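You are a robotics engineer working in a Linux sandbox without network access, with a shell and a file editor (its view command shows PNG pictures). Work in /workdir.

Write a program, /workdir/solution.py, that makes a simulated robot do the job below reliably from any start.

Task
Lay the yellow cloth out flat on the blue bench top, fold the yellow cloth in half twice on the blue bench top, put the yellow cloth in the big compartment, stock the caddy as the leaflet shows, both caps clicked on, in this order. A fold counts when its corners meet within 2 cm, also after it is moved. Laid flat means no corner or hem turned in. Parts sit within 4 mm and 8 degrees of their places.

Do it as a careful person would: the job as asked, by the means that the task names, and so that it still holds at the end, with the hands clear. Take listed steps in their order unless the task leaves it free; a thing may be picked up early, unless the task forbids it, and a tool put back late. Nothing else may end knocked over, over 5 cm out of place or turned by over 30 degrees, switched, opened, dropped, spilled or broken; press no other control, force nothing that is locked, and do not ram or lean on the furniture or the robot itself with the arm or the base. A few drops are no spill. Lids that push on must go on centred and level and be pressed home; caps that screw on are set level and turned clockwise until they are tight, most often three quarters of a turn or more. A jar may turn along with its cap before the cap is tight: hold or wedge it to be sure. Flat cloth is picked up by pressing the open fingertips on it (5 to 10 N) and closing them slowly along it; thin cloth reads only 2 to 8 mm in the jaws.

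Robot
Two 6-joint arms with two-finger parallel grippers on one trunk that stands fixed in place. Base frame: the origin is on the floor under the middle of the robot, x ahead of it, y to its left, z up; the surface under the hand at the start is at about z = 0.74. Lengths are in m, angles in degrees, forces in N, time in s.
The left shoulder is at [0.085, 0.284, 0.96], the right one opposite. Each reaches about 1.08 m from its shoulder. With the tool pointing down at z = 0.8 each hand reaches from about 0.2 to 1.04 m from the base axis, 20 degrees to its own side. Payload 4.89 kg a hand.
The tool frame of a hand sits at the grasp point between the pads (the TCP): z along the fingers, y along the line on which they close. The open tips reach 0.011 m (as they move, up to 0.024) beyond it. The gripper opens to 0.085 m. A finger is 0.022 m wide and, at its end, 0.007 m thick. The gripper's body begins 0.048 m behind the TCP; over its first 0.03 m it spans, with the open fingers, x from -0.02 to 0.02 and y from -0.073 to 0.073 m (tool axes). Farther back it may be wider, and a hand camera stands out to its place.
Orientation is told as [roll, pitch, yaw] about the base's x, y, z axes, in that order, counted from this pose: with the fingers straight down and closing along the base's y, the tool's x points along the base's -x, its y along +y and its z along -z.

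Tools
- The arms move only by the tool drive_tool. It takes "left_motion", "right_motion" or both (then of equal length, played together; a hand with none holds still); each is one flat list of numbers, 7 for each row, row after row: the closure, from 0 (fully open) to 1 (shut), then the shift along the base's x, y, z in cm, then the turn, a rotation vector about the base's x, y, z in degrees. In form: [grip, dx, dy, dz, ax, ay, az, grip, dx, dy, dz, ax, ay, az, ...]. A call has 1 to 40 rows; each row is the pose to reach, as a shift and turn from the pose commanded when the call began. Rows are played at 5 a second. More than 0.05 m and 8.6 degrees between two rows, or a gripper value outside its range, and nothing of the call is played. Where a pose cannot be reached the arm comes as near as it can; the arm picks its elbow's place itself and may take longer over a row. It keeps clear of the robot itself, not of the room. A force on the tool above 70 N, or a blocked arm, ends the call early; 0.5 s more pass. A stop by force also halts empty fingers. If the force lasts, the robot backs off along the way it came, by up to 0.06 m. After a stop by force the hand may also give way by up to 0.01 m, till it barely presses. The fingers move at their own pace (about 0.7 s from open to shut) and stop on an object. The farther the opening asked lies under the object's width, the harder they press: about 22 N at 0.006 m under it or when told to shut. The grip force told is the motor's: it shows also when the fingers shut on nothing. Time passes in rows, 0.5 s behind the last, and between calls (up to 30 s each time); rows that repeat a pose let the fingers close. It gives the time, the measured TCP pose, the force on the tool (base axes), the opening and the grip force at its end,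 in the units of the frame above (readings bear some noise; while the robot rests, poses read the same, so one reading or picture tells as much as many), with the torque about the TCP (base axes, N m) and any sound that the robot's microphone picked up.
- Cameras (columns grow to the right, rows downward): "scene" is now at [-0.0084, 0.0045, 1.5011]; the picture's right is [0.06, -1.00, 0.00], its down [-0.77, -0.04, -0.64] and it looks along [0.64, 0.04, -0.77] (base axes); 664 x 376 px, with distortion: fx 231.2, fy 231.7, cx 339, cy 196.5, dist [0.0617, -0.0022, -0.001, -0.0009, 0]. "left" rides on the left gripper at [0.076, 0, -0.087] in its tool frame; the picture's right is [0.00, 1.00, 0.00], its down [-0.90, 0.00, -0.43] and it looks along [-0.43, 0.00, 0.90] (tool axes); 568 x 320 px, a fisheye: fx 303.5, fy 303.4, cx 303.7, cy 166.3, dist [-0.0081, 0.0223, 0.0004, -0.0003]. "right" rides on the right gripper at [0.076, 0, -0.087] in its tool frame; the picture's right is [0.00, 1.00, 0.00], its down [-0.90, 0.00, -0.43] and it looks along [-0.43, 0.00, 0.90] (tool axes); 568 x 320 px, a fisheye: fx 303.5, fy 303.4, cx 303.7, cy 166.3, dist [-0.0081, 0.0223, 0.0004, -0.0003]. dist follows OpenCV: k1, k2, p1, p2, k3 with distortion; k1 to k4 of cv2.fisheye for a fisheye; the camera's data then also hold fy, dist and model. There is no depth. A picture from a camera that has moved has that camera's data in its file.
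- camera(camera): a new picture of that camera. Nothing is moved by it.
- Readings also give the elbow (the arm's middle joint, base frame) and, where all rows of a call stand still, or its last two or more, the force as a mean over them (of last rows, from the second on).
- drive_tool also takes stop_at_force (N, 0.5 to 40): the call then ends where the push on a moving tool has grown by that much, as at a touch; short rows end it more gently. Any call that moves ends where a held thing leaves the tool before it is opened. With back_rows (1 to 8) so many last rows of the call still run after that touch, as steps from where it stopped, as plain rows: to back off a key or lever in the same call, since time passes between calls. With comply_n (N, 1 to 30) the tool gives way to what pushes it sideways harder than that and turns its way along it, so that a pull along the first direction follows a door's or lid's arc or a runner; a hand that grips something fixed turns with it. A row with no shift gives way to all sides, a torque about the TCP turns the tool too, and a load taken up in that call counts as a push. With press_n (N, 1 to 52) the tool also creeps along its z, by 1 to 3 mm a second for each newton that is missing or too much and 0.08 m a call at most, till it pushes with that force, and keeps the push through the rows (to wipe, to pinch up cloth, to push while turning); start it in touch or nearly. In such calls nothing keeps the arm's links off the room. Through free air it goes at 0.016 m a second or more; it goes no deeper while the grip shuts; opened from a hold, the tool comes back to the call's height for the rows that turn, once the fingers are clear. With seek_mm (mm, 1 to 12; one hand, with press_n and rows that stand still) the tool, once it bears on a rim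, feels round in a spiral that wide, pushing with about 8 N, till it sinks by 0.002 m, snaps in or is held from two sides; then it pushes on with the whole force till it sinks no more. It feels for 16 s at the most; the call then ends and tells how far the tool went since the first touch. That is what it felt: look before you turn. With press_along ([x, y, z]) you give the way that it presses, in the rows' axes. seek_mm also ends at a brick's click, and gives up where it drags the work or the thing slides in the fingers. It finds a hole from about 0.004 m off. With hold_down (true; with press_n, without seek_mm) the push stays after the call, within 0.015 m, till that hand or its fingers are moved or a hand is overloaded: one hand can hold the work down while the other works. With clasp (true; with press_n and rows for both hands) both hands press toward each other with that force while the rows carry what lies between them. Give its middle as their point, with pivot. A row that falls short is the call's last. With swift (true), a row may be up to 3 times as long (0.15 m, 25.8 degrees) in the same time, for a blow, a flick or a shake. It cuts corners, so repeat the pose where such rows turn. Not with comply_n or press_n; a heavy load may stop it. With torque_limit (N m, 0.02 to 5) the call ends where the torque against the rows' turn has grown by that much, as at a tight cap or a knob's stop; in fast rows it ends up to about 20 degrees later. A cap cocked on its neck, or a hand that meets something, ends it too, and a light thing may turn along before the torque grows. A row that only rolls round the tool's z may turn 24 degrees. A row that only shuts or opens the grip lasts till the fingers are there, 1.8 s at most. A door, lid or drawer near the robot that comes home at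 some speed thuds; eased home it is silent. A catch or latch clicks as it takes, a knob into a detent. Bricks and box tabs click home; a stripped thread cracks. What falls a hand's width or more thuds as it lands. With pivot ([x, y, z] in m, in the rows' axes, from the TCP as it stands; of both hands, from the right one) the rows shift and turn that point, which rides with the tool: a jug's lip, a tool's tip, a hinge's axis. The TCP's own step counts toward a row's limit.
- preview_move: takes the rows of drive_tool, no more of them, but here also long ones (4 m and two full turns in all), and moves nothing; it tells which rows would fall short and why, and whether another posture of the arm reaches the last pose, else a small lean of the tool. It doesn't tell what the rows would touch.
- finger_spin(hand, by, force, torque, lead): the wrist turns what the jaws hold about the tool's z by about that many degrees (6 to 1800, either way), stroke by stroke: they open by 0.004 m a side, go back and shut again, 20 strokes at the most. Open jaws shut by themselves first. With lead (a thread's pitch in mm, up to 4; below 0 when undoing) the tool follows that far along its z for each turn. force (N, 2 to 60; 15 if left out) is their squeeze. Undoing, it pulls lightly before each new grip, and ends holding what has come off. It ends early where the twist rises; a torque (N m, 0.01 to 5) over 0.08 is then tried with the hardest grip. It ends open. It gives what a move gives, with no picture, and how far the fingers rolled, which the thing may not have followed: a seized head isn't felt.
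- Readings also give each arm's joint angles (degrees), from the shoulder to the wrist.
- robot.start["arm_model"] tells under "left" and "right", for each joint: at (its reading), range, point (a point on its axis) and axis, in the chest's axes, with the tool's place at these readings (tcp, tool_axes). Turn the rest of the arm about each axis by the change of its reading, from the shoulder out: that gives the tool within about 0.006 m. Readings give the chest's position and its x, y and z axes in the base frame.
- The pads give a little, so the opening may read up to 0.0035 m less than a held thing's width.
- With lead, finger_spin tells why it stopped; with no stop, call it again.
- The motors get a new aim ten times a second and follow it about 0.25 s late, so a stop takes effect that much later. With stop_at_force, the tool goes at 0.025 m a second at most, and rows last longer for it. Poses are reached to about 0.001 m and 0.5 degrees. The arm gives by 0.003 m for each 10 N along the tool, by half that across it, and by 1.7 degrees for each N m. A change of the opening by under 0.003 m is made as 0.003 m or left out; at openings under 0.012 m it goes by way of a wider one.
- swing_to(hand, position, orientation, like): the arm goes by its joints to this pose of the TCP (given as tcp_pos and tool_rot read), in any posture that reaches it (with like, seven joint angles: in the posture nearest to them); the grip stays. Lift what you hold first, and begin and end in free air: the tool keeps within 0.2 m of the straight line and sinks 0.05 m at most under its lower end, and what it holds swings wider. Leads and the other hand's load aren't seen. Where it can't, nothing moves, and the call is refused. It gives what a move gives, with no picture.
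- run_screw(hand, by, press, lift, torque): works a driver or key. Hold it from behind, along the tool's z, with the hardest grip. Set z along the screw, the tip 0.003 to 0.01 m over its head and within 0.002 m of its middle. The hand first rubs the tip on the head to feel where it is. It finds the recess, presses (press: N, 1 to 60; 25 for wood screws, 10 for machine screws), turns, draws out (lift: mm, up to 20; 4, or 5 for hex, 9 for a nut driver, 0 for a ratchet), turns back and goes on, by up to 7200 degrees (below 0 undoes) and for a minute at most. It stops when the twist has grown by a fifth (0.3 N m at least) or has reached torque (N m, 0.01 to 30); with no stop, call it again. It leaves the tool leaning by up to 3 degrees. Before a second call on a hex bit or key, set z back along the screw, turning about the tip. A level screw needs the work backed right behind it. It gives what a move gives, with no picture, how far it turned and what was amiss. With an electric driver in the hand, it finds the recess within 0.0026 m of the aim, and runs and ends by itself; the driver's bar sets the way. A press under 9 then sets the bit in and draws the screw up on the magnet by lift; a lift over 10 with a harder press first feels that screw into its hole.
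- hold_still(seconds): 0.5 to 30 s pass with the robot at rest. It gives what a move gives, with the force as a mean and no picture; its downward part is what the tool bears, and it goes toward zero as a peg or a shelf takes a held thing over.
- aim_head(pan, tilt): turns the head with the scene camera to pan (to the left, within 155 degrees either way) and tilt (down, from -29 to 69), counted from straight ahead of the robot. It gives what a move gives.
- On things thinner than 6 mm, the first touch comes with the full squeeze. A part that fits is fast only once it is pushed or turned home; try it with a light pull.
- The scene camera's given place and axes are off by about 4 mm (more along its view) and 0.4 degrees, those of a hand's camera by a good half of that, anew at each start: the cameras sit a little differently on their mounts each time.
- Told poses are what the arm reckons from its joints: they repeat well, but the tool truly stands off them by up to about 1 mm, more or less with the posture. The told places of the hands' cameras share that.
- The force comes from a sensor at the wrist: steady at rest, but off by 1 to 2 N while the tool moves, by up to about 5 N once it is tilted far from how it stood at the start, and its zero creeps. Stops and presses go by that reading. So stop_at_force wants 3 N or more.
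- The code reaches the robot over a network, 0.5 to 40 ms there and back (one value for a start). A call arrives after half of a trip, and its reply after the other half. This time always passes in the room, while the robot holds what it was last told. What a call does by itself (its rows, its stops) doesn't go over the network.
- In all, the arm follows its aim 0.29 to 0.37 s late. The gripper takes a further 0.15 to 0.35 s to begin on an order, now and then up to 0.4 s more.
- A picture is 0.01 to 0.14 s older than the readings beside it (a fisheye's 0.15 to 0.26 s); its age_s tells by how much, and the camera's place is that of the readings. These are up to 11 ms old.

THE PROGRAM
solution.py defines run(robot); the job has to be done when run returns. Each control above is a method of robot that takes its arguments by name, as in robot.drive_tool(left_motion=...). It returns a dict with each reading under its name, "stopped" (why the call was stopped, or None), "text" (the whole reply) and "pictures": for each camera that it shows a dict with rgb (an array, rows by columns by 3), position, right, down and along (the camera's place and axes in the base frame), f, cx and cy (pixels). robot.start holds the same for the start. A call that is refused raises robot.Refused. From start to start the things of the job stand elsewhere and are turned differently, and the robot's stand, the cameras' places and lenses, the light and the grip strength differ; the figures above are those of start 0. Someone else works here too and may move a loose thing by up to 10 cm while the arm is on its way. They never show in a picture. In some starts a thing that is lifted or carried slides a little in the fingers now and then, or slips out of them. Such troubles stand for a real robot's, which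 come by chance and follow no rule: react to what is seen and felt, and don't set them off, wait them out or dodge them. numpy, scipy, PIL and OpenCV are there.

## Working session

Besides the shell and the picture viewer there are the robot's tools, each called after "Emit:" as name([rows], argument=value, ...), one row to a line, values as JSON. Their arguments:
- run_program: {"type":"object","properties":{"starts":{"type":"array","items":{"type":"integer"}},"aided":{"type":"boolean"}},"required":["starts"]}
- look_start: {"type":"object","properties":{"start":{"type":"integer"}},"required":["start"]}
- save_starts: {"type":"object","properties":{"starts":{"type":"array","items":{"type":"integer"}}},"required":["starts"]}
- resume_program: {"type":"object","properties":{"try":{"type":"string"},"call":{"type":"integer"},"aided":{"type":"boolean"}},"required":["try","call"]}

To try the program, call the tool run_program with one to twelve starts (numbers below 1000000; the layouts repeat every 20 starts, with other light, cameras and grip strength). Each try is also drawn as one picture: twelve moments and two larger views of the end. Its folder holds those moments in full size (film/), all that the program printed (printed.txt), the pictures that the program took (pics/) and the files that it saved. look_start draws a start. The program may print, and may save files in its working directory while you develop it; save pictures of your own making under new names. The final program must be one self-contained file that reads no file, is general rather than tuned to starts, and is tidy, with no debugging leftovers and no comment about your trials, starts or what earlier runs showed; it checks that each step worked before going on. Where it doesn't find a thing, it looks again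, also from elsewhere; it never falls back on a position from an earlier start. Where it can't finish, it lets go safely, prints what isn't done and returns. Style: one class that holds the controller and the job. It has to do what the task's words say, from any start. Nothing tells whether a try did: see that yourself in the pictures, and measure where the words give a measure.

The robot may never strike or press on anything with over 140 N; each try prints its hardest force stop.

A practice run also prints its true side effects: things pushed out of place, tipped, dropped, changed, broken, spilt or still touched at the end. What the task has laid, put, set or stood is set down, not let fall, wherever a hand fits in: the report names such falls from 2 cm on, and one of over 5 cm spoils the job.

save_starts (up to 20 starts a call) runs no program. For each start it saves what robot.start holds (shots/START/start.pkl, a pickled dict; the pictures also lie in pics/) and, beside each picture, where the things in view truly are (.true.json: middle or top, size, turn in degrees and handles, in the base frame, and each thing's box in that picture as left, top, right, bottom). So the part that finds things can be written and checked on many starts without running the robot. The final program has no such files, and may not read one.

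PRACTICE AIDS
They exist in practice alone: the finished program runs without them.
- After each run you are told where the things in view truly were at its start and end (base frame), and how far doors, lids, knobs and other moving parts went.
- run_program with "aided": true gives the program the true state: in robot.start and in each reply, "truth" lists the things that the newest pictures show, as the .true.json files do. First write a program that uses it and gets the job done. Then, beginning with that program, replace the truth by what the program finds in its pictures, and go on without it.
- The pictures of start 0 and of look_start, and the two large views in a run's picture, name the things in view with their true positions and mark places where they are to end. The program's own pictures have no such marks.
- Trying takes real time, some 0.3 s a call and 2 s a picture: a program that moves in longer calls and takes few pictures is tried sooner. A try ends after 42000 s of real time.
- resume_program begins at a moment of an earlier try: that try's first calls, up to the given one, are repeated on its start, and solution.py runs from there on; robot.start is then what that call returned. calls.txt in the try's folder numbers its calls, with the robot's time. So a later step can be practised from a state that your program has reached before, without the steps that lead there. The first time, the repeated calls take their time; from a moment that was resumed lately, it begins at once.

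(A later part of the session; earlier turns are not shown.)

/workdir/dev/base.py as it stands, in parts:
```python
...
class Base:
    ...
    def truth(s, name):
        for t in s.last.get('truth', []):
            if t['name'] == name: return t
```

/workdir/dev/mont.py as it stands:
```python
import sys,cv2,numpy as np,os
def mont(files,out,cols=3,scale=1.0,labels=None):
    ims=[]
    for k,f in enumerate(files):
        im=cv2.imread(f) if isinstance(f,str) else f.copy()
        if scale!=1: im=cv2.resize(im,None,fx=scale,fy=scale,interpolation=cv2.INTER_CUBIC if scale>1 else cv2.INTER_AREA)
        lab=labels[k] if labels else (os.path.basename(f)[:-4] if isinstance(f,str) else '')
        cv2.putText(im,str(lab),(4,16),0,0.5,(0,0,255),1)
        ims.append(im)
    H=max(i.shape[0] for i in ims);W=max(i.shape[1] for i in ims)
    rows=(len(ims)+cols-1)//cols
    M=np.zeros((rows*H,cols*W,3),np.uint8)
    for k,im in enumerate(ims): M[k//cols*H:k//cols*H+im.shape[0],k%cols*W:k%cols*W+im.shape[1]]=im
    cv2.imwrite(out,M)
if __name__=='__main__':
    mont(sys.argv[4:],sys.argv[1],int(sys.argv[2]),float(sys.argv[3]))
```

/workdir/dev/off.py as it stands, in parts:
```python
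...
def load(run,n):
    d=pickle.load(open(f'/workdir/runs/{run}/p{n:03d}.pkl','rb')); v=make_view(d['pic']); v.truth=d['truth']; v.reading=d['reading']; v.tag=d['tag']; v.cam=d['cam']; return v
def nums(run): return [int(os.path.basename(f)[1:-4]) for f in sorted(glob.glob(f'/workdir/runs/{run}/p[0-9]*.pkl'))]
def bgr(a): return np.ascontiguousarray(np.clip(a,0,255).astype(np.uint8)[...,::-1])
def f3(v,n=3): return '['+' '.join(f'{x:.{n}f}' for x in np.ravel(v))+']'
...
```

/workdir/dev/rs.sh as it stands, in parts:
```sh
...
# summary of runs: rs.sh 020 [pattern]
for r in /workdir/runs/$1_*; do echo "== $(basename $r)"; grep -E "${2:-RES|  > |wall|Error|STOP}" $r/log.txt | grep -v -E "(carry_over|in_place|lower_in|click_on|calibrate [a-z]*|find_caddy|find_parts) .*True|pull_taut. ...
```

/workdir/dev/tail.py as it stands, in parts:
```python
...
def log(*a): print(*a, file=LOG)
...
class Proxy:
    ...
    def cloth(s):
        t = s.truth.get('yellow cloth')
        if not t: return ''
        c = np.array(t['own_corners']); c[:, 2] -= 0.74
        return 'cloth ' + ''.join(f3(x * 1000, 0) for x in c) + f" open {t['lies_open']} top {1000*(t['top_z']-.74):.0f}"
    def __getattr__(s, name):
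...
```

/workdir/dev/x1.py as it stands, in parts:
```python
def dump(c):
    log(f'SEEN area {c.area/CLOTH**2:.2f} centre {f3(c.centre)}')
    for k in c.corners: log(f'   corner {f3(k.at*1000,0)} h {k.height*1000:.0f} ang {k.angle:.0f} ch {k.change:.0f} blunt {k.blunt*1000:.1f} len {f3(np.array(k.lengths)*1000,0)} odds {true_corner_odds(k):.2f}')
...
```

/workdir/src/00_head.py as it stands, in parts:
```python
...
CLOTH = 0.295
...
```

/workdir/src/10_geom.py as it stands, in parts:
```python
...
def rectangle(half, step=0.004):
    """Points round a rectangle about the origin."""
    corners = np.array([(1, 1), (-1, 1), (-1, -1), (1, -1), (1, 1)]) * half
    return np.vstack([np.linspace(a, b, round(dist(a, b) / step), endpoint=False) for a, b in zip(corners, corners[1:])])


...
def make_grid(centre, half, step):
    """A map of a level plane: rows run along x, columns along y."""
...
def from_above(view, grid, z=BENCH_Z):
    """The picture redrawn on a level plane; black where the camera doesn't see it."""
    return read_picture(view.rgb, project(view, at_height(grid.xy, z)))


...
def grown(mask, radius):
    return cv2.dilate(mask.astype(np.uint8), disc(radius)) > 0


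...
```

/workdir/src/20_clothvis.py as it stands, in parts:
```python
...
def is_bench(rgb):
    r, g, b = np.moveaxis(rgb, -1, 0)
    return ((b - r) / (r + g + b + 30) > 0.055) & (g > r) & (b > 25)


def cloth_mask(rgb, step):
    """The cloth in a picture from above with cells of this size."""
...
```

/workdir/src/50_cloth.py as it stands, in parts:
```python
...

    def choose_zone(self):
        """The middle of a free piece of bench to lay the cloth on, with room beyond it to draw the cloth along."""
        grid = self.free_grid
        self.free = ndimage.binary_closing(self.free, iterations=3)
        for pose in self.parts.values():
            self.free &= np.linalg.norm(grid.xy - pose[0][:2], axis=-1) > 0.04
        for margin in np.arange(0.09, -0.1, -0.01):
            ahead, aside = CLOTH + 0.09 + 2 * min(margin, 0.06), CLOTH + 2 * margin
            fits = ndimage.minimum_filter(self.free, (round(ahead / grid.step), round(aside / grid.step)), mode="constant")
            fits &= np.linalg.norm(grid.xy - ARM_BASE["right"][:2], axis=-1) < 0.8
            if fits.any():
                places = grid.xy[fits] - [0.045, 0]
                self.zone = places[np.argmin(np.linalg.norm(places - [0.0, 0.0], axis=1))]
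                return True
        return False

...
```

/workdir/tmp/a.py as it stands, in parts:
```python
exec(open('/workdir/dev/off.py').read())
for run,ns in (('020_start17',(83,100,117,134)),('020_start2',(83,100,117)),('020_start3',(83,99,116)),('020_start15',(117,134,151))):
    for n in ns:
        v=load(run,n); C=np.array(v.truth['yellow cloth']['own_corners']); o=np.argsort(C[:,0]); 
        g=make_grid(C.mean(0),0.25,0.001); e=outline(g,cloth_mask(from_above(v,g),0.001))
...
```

View /workdir/tmp/a.png

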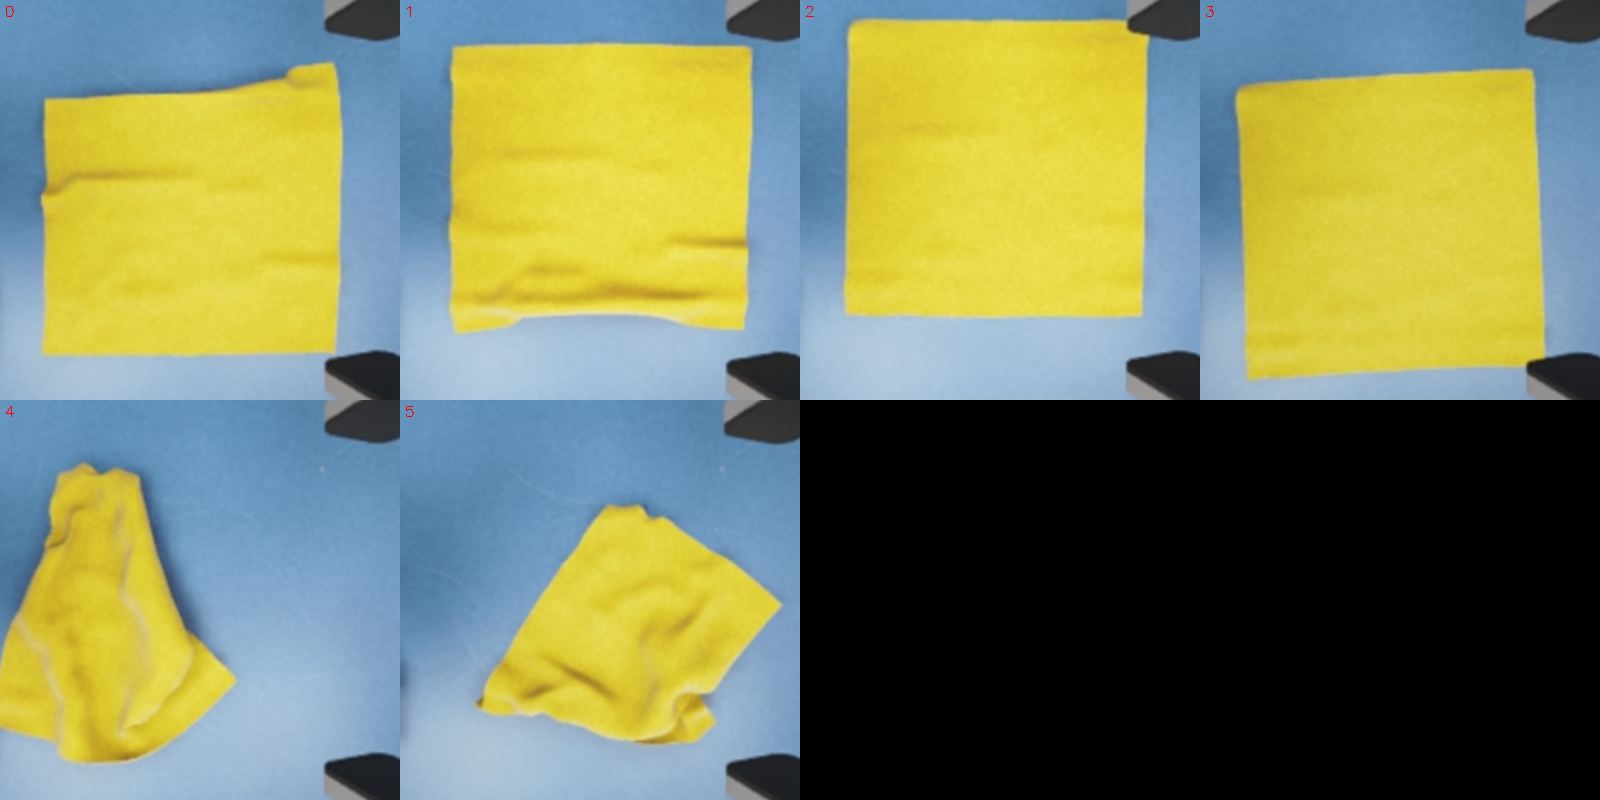

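```bash
cd /workdir
python3 - <<'E'
exec(open('/workdir/dev/off.py').read())
ims=[];labs=[]
G=make_grid((0.7,0.0),(0.55,0.8),0.004); out={}
for d in sorted(glob.glob('/workdir/runs/020_*')):
    run=os.path.basename(d); free=np.zeros(G.shape,bool)
    for n in nums(run):
        if n>34: break
        v=load(run,n); top=cv2.GaussianBlur(from_above(v,G),(0,0),0.6); free|=is_bench(top)|grown(cloth_mask(top,G.step),2)
    out[run]=free
    z=[l for l in open(d+'/log.txt') if 'choose_zone' in l][0].split('[')[1].split(']')[0].split(); z=np.array(z,float)
    im=np.repeat(free[...,None],3,2).astype(np.uint8)*200
    c=((z-G.corner)/G.step).astype(int); h=int(CLOTH/2/G.step)
    cv2.rectangle(im,(c[1]-h,c[0]-h),(c[1]+h,c[0]+h),(0,0,255),1)
    ims.append(np.ascontiguousarray(im[::-1,::-1])); labs.append(run[9:]+f3(z,2))
pickle.dump(out,open('/workdir/tmp/free.pkl','wb'))
mont(ims,'/workdir/tmp/a.png',4,1,labs)
E
grep -n -A14 '#49 ' runs/020_start7/log.txt | cut -c1-330 | head -40
```

```text
62:#49 t92.9 pinch<shake_out R[1.0060 -0.3297 0.8140][1 -12 -12] F[0.6 -0.5 0.5] g44.8/0 
63-#50 t93.9 pinch<shake_out R[1.0061 -0.3297 0.7790][1 -12 -12] F[0.7 -0.4 0.4] g44.8/0 
64-#51 t95.1 pinch<shake_out R[1.0060 -0.3298 0.7677][1 -12 -12] F[0.6 -0.2 0.5] g44.8/0 
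65-#52 t101.4 pinch<shake_out R[1.0072 -0.3296 0.7664][1 -12 -12] F[0.4 1.1 6.8] g0.4/1 
66-#53 t102.6 pinch<shake_out R[1.0049 -0.3293 0.7859][1 -12 -12] F[0.7 -0.2 0.2] g0.0/0 
67-#54 t104.2 pinch<shake_out R[1.0060 -0.3304 0.7889][1 -12 -12] F[0.7 -0.5 -0.2] g45.2/0 
68-#55 t105.0 pinch<shake_out R[1.0059 -0.3302 0.7784][1 -12 -12] F[0.6 -0.6 0.6] g45.2/0 
69-#56 t106.2 pinch<shake_out R[1.0057 -0.3303 0.7679][1 -12 -12] F[0.8 -0.4 0.2] g45.2/0 
70-#57 t112.5 pinch<shake_out R[1.0072 -0.3287 0.7656][1 -12 -12] F[1.5 1.2 8.6] g2.7/4 
71-#58 t113.7 pinch<shake_out R[1.0048 -0.3302 0.7842][0 -12 -12] F[0.6 -0.2 0.0] g2.3/2 
72-  > pinch -> True 84.7 2.3
73-#59 t117.3 shake_out<lay_flat R[0.9929 -0.3320 1.2177][13 -42 -18] F[1.8 -1.1 0.2] g2.3/3 
74-#60 t118.5 lay_down<shake_out R[1.0418 -0.3745 1.1859][16 -50 -21] F[1.4 -0.9 0.6] g2.3/3 
75-#61 t125.6 lay_down<shake_out R[0.6360 -0.3736 0.7731][1 -12 -12] F[1.1 -0.2 1.1] g2.3/3 
76-  > lay_down -> True 84.7 2.3
```

View /workdir/tmp/a.png

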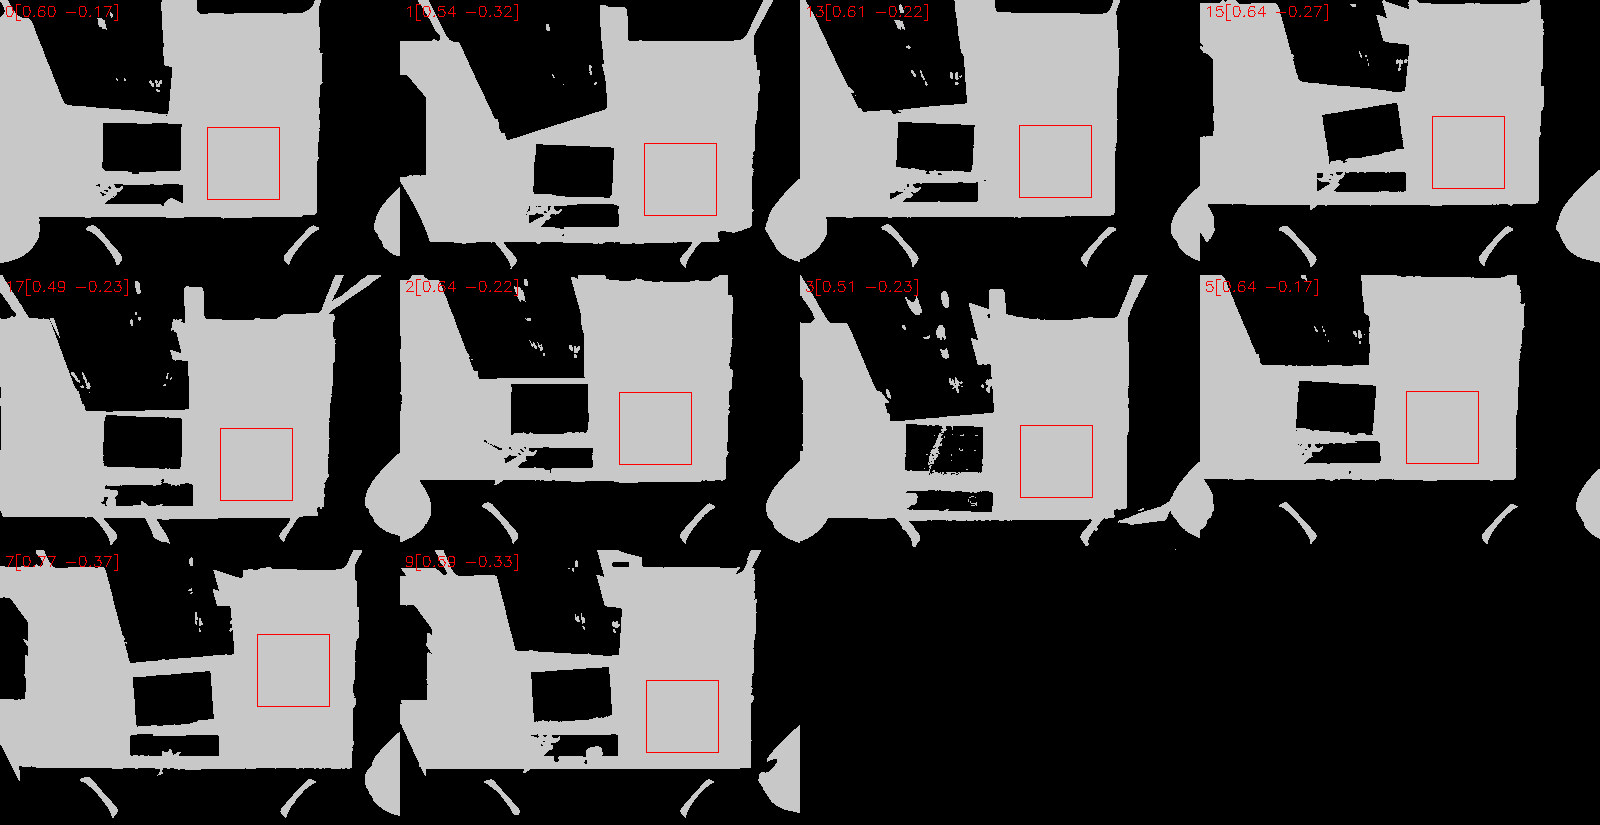

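```bash
cd /workdir; grep -E '^#(6[2-9]|7[0-1]) ' runs/020_start7/log.txt | cut -c1-420; grep -h -E "STOP|out of reach" runs/020_*/log.txt | grep -v pull_taut | sed -E 's/^#[0-9]+ t[0-9.]+ //' | awk '{print $1}' | sort | uniq -c;  grep -h -E "STOP|out of reach" runs/020_*/log.txt | grep -v -E "pull_taut|view_cloth" | cut -c1-400 | head -20
```

```text
#62 t127.0 let_go<shake_out R[0.6360 -0.3736 0.7731][1 -12 -12] F[0.8 -0.3 0.3] g40.3/0 
#63 t128.5 let_go<shake_out R[0.6358 -0.3736 0.8328][1 -12 -12] F[0.7 -0.6 -0.7] g40.3/0 
#64 t129.3 view_cloth<survey_cloth L[0.9125 -0.2296 1.1113][72 -80 -111] F[0.2 1.4 -1.4] g84.7/0 R[0.6360 -0.3737 0.8411][1 -12 -12] F[0.7 -0.7 -0.2] g40.3/0  left hand out of reach, approached as far as the arm can: row 1 (row 1: joint 3 at its end (1 is at the shoulder); short by 0.001 m and 6.0 degrees)
#65 camera right view_cloth<survey_cloth
#66 t131.0 view_cloth<survey_cloth L[0.9117 -0.2293 1.1110][77 -80 -117] F[-0.3 1.5 -1.6] g84.7/0 R[0.6361 -0.3736 0.8490][1 -12 -12] F[0.4 -0.4 -0.1] g85.1/0  left hand out of reach, approached as far as the arm can: row 1 (row 1: joint 3 at its end (1 is at the shoulder); short by 0.001 m and 6.0 degrees)
#67 camera right view_cloth<survey_cloth
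#68 t132.1 pinch<lay_flat L[0.9107 -0.2293 1.1108][81 -81 -121] F[-0.1 1.4 -1.5] g84.7/0 R[0.6361 -0.3736 0.8550][1 -12 -12] F[0.5 -0.7 -0.1] g85.1/0  left hand out of reach, approached as far as the arm can: row 1 (row 1: joint 3 at its end (1 is at the shoulder); short by 0.001 m and 6.0 degrees)
#69 t133.5 view_cloth<survey_cloth L[0.9099 -0.2281 1.1106][88 -81 -127] F[0.4 1.0 -1.6] g60.0/0 R[0.6362 -0.3735 0.8604][1 -12 -12] F[0.5 -0.5 0.2] g60.0/0  left hand out of reach, approached as far as the arm can: row 1 (row 1: joint 3 at its end (1 is at the shoulder); short by 0.001 m and 6.0 degrees)
#70 camera right view_cloth<survey_cloth
#71 t135.0 view_cloth<survey_cloth L[0.9084 -0.2271 1.1108][93 -81 -132] F[-0.2 1.1 -1.8] g84.7/0 R[0.6362 -0.3734 0.8656][1 -12 -12] F[0.4 -0.2 -0.1] g85.1/0  left hand out of reach, approached as far as the arm can: row 1 (row 1: joint 3 at its end (1 is at the shoulder); short by 0.001 m and 6.0 degrees)
      1 let_go<spread_out
     18 pinch<lay_flat
      3 pinch<shake_out
      4 swing_cloth<spread_out
     30 view_cloth<survey_cloth
#295 t718.9 pinch<lay_flat L[0.4323 -0.1880 0.9138][0 0 6] F[0.3 -0.4 0.1] g60.0/0 R[0.6165 -0.2703 0.9219][1 2 64] F[0.2 0.0 0.0] g45.2/0 STOP stopped in row 25 (left hand): the arm was blocked (arm near the other arm); the commanded left hand out of reach, approached as far as the arm can: row 25 (row 25: the arm would meet the other arm; short by 0.012 m and 0.0 degrees) right hand out of reach
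#229 t570.9 pinch<lay_flat L[0.4998 -0.1173 0.7866][-0 0 -96] F[-0.7 0.0 -0.1] g2.8/39 R[0.7276 -0.1107 0.7882][-0 0 40] F[-0.4 0.5 0.2] g0.0/26 STOP stopped in row 3 (right hand): the held thing left the tool; the commanded pose is now the stopped in row 3 (right hand): the held thing left the tool; the commanded pose is now the measured one
#56 t117.3 swing_cloth<spread_out L[0.8002 -0.1628 1.1155][25 -23 -86] F[0.4 0.6 -1.6] g2.4/25 R[0.8401 -0.3694 1.1188][-1 0 105] F[0.0 0.0 0.5] g0.0/20 STOP stopped in row 20 (right hand): the held thing left the tool; the commanded pose is now th stopped in row 20 (right hand): the held thing left the tool; the commanded pose is now the measured one
#88 t194.7 pinch<lay_flat L[0.5248 -0.1743 0.7873][0 0 -43] F[-0.6 0.2 -0.7] g3.5/25 R[0.7295 -0.1636 0.7870][-0 10 45] F[-0.7 -0.5 -0.2] g0.0/0 STOP stopped in row 3 (right hand): the held thing left the tool; the commanded pose is now the stopped in row 3 (right hand): the held thing left the tool; the commanded pose is now the measured one
#155 t348.1 pinch<lay_flat L[0.6322 -0.1064 0.7875][0 10 42] F[1.3 0.1 -0.6] g3.0/24 R[0.6304 -0.3189 0.7888][-0 0 -33] F[-0.9 0.6 -0.6] g0.0/13 STOP stopped in row 3 (right hand): the held thing left the tool; the commanded pose is now the stopped in row 3 (right hand): the held thing left the tool; the commanded pose is now the measured one
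#135 t318.1 pinch<lay_flat L[0.5341 -0.0451 0.7868][-0 0 -55] F[0.3 -0.7 -0.5] g3.5/7 R[0.5121 -0.2782 0.7881][0 0 29] F[0.1 1.3 -0.9] g0.0/0 STOP stopped in row 3 (right hand): the held thing left the tool; the commanded pose is now the stopped in row 3 (right hand): the held thing left the tool; the commanded pose is now the measured one
#282 t679.0 pinch<lay_flat L[0.6560 -0.0299 0.7879][-0 0 -108] F[-0.3 0.1 -0.6] g2.4/25 R[0.4984 -0.0452 0.7863][0 -20 -43] F[0.6 0.4 1.4] g0.0/1 STOP stopped in row 3 (right hand): the held thing left the tool; the commanded pose is now the stopped in row 3 (right hand): the held thing left the tool; the commanded pose is now the measured one
#40 t81.1 swing_cloth<spread_out L[0.9164 -0.2342 1.1030][21 -66 -62] F[0.2 0.4 -1.1] g2.3/28 R[0.8699 -0.4276 1.1180][-7 -4 57] F[0.0 0.1 0.2] g4.6/28  left hand out of reach, approached as far as the arm can: row 21 (row 21: joint 3 at its end (1 is at the shoulder); short by 0.018 m and 3.0 degrees)
#41 t82.0 swing_cloth<spread_out L[0.9164 -0.2339 1.1032][21 -66 -62] F[-0.2 0.8 -1.9] g2.3/28 R[0.8954 -0.4336 1.1181][-13 -5 60] F[0.7 -0.4 0.2] g4.6/28  left hand out of reach, approached as far as the arm can: row 1 (row 1: joint 3 at its end (1 is at the shoulder); short by 0.019 m and 4.0 degrees)
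#42 t82.9 swing_cloth<spread_out L[0.9169 -0.2332 1.1034][20 -67 -61] F[-0.6 0.7 -2.0] g2.3/28 R[0.9208 -0.4398 1.1170][-18 -6 64] F[0.6 -0.4 0.2] g4.6/28  left hand out of reach, approached as far as the arm can: row 1 (row 1: joint 3 at its end (1 is at the shoulder); short by 0.022 m and 4.0 degrees)
#44 t85.3 let_go<spread_out L[0.9157 -0.2323 1.1116][20 -67 -62] F[0.0 0.6 -1.0] g44.8/0 R[0.9199 -0.4399 1.1308][-18 -6 64] F[0.8 -0.4 0.0] g44.8/0  left hand out of reach, approached as far as the arm can: row 1 (row 1: joint 3 at its end (1 is at the shoulder); short by 0.007 m and 0.0 degrees)
#68 t132.1 pinch<lay_flat L[0.9107 -0.2293 1.1108][81 -81 -121] F[-0.1 1.4 -1.5] g84.7/0 R[0.6361 -0.3736 0.8550][1 -12 -12] F[0.5 -0.7 -0.1] g85.1/0  left hand out of reach, approached as far as the arm can: row 1 (row 1: joint 3 at its end (1 is at the shoulder); short by 0.001 m and 6.0 degrees)
#73 t136.2 pinch<lay_flat L[0.9077 -0.2269 1.1108][96 -80 -135] F[0.2 1.2 -1.6] g84.7/0 R[0.6362 -0.3733 0.8696][1 -12 -12] F[0.5 -0.4 -0.2] g85.1/0  left hand out of reach, approached as far as the arm can: row 1 (row 1: joint 3 at its end (1 is at the shoulder); short by 0.001 m and 6.0 degrees)
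#78 t140.3 pinch<lay_flat L[0.9037 -0.2245 1.1101][112 -80 -151] F[-0.3 1.4 -1.9] g84.7/0 R[0.6361 -0.3731 0.8802][1 -12 -12] F[0.4 -0.3 -0.4] g85.1/0  left hand out of reach, approached as far as the arm can: row 1 (row 1: joint 3 at its end (1 is at the shoulder); short by 0.001 m and 6.0 degrees)
#83 t146.2 pinch<shake_out R[0.8300 -0.2696 0.8998][0 -10 34] F[0.2 -0.7 0.2] g60.0/0  right hand out of reach, approached as far as the arm can: row 10 (row 10: the arm would meet the other arm; short by 0.014 m and 3.0 degrees)
#88 t149.7 pinch<lay_flat L[0.9022 -0.2220 1.1100][119 -79 -157] F[-0.9 1.6 -2.1] g84.7/0 R[0.8299 -0.2702 0.9002][-0 -10 34] F[0.0 -0.5 0.1] g85.1/0  left hand out of reach, approached as far as the arm can: row 1 (row 1: joint 3 at its end (1 is at the shoulder); short by 0.0 m and 7.0 degrees)
#93 t153.8 pinch<lay_flat L[0.9013 -0.2207 1.1106][122 -79 -161] F[-0.4 1.1 -1.6] g84.7/0 R[0.8299 -0.2702 0.9002][-0 -10 34] F[0.0 -0.5 0.4] g85.1/0  left hand out of reach, approached as far as the arm can: row 1 (row 1: joint 3 at its end (1 is at the shoulder); short by 0.001 m and 7.0 degrees)
#98 t158.0 pinch<lay_flat L[0.8983 -0.2192 1.1102][127 -78 -165] F[-0.1 1.9 -2.5] g84.7/0 R[0.8298 -0.2702 0.9003][-0 -10 34] F[0.1 -0.1 0.5] g85.1/0  left hand out of reach, approached as far as the arm can: row 1 (row 1: joint 3 at its end (1 is at the shoulder); short by 0.001 m and 7.0 degrees)
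#103 t162.9 pinch<shake_out R[0.8298 -0.2702 0.9003][-0 -10 34] F[0.5 -0.5 0.3] g45.2/0  right hand out of reach, approached as far as the arm can: row 2 (row 2: the arm would meet the other arm; short by 0.002 m and 7.0 degrees)
#108 t166.5 pinch<lay_flat L[0.8954 -0.2169 1.1106][134 -77 -172] F[-0.1 1.3 -2.4] g84.7/0 R[0.8299 -0.2702 0.9003][-0 -10 34] F[0.4 -0.3 0.2] g85.1/0  left hand out of reach, approached as far as the arm can: row 1 (row 1: joint 3 at its end (1 is at the shoulder); short by 0.001 m and 7.0 degrees)
```

```bash
cd /workdir; python3 - <<'E'
exec(open('/workdir/dev/off.py').read())
ims=[];labs=[]
for run in ('020_start2','020_start15','020_start3'):
    L=open(f'/workdir/runs/{run}/log.txt').read().split('\n'); seq=[]; last=None; on=False
    for l in L:
        if 'camera right' in l and 'view_cloth' in l: last=int(l.split()[0][1:])
        if l.startswith('RES'): seq.append(last)
    for n in seq:
        v=load(run,n); t=v.truth['yellow cloth']; C=np.array(t['own_corners']); print(run,n,*[f3((c-[0,0,.74])*1000,0) for c in C],t['top_z'],t['lies_open'])
        g=make_grid(t['centre'][:2],0.17,0.001); im=bgr(from_above(v,g)[::-1,::-1]); px=lambda p:tuple(int(x) for x in (np.array(g.shape)-1-(np.array(p[:2])-g.corner)/g.step)[::-1])
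        for k,p in enumerate(C): cv2.putText(im,str(k),px(p),0,0.4,(0,0,255),1); cv2.circle(im,px(p),2,(0,0,255),-1)
        ims.append(im); labs.append(run[9:]+f' {n}')
mont(ims,'/workdir/tmp/a.png',4,1,labs)
E
grep -E '^#1(3[4-9]|4[0-6]) ' runs/020_start2/log.txt | cut -c1-220
```

```text
020_start2 117 [451 -360 7] [745 -359 1] [743 -64 1] [451 -67 7] 0.749 0.98
020_start2 133 [490 -284 12] [784 -286 3] [787 -279 1] [491 -280 1] 0.755 0.51
020_start2 149 [608 -277 27] [641 -279 16] [619 -274 1] [612 -279 14] 0.769 0.26
020_start2 166 [644 181 26] [670 175 11] [645 178 9] [646 181 15] 0.774 0.26
020_start15 201 [746 -433 1] [747 -141 6] [453 -132 1] [448 -422 1] 0.749 0.99
020_start15 217 [793 -330 1] [790 -326 2] [493 -334 5] [496 -335 4] 0.758 0.5
020_start15 233 [630 -339 6] [624 -332 4] [613 -333 10] [616 -330 12] 0.763 0.26
020_start15 250 [663 107 13] [656 109 13] [657 99 20] [656 106 22] 0.77 0.26
020_start3 287 [324 -368 6] [615 -343 1] [604 -59 1] [330 -77 15] 0.755 0.98
020_start3 303 [359 -289 8] [651 -285 2] [658 -284 3] [366 -285 1] 0.756 0.51
020_start3 319 [474 -275 2] [495 -260 10] [460 -219 3] [457 -223 1] 0.773 0.29
020_start3 336 [469 212 10] [490 230 20] [491 265 12] [481 273 10] 0.782 0.26
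#134 t296.4 pinch<fold L[0.6383 -0.1448 0.8147][-0 -10 -90] F[0.8 -0.3 -0.2] g45.2/0 R[0.6379 -0.2704 0.8143][0 0 90] F[0.3 -0.2 0.2] g44.9/0 
#135 t297.4 pinch<fold L[0.6381 -0.1453 0.7792][-0 -10 -90] F[0.7 -0.6 -0.2] g45.2/0 R[0.6373 -0.2704 0.7799][0 0 90] F[0.2 0.2 0.6] g44.9/0 
#136 t298.6 pinch<fold L[0.6383 -0.1452 0.7681][-0 -10 -90] F[0.3 -0.5 0.0] g45.2/0 R[0.6382 -0.2706 0.7685][0 0 90] F[-0.2 -0.2 0.8] g44.9/0 
#137 camera left pinch<fold
#138 camera right pinch<fold
#139 t304.9 pinch<fold L[0.6392 -0.1458 0.7664][0 -10 -90] F[0.6 0.4 9.1] g5.2/4 R[0.6390 -0.2704 0.7664][-0 0 90] F[0.7 -0.1 9.0] g3.2/30 
#140 t306.7 pinch<fold L[0.6367 -0.1446 0.7866][-0 -10 -90] F[0.5 -0.6 -0.6] g3.6/31 R[0.6359 -0.2702 0.7878][0 0 90] F[0.3 0.4 0.0] g3.2/30 
#141 t309.2 swing_cloth<fold L[0.5591 -0.1368 0.9237][-0 -10 -90] F[0.5 -1.2 -0.7] g3.6/31 R[0.5588 -0.2631 0.9242][0 0 90] F[0.6 0.8 0.0] g3.2/30 
#142 t310.0 lay_down<fold L[0.5592 -0.1366 0.9239][-0 -10 -90] F[1.1 -1.3 -0.6] g3.6/31 R[0.5596 -0.2627 0.9242][0 0 90] F[0.3 0.7 0.4] g3.2/31 
#143 t313.6 lay_down<fold L[0.7392 -0.1366 0.7731][-0 -10 -90] F[-0.3 -1.0 1.9] g3.6/30 R[0.7392 -0.2630 0.7736][0 0 90] F[-0.8 1.1 1.8] g3.2/31 
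#144 t314.8 let_go<fold L[0.7391 -0.1368 0.7725][-0 -10 -90] F[0.5 0.0 -0.2] g29.6/0 R[0.7392 -0.2630 0.7735][0 0 90] F[-0.5 0.4 0.6] g30.4/0 
#145 t316.3 let_go<fold L[0.7394 -0.1369 0.8323][-0 -10 -90] F[0.8 -0.4 -0.6] g29.6/0 R[0.7390 -0.2630 0.8337][0 0 90] F[0.4 0.1 0.2] g30.4/0 
#146 t322.5 view_cloth<survey_cloth L[0.4498 0.2480 1.0504][0 -0 -0] F[-0.1 0.3 -0.6] g84.8/0 R[0.5933 -0.3325 1.1012][0 25 -90] F[0.4 -0.4 0.4] g85.2/0 
```

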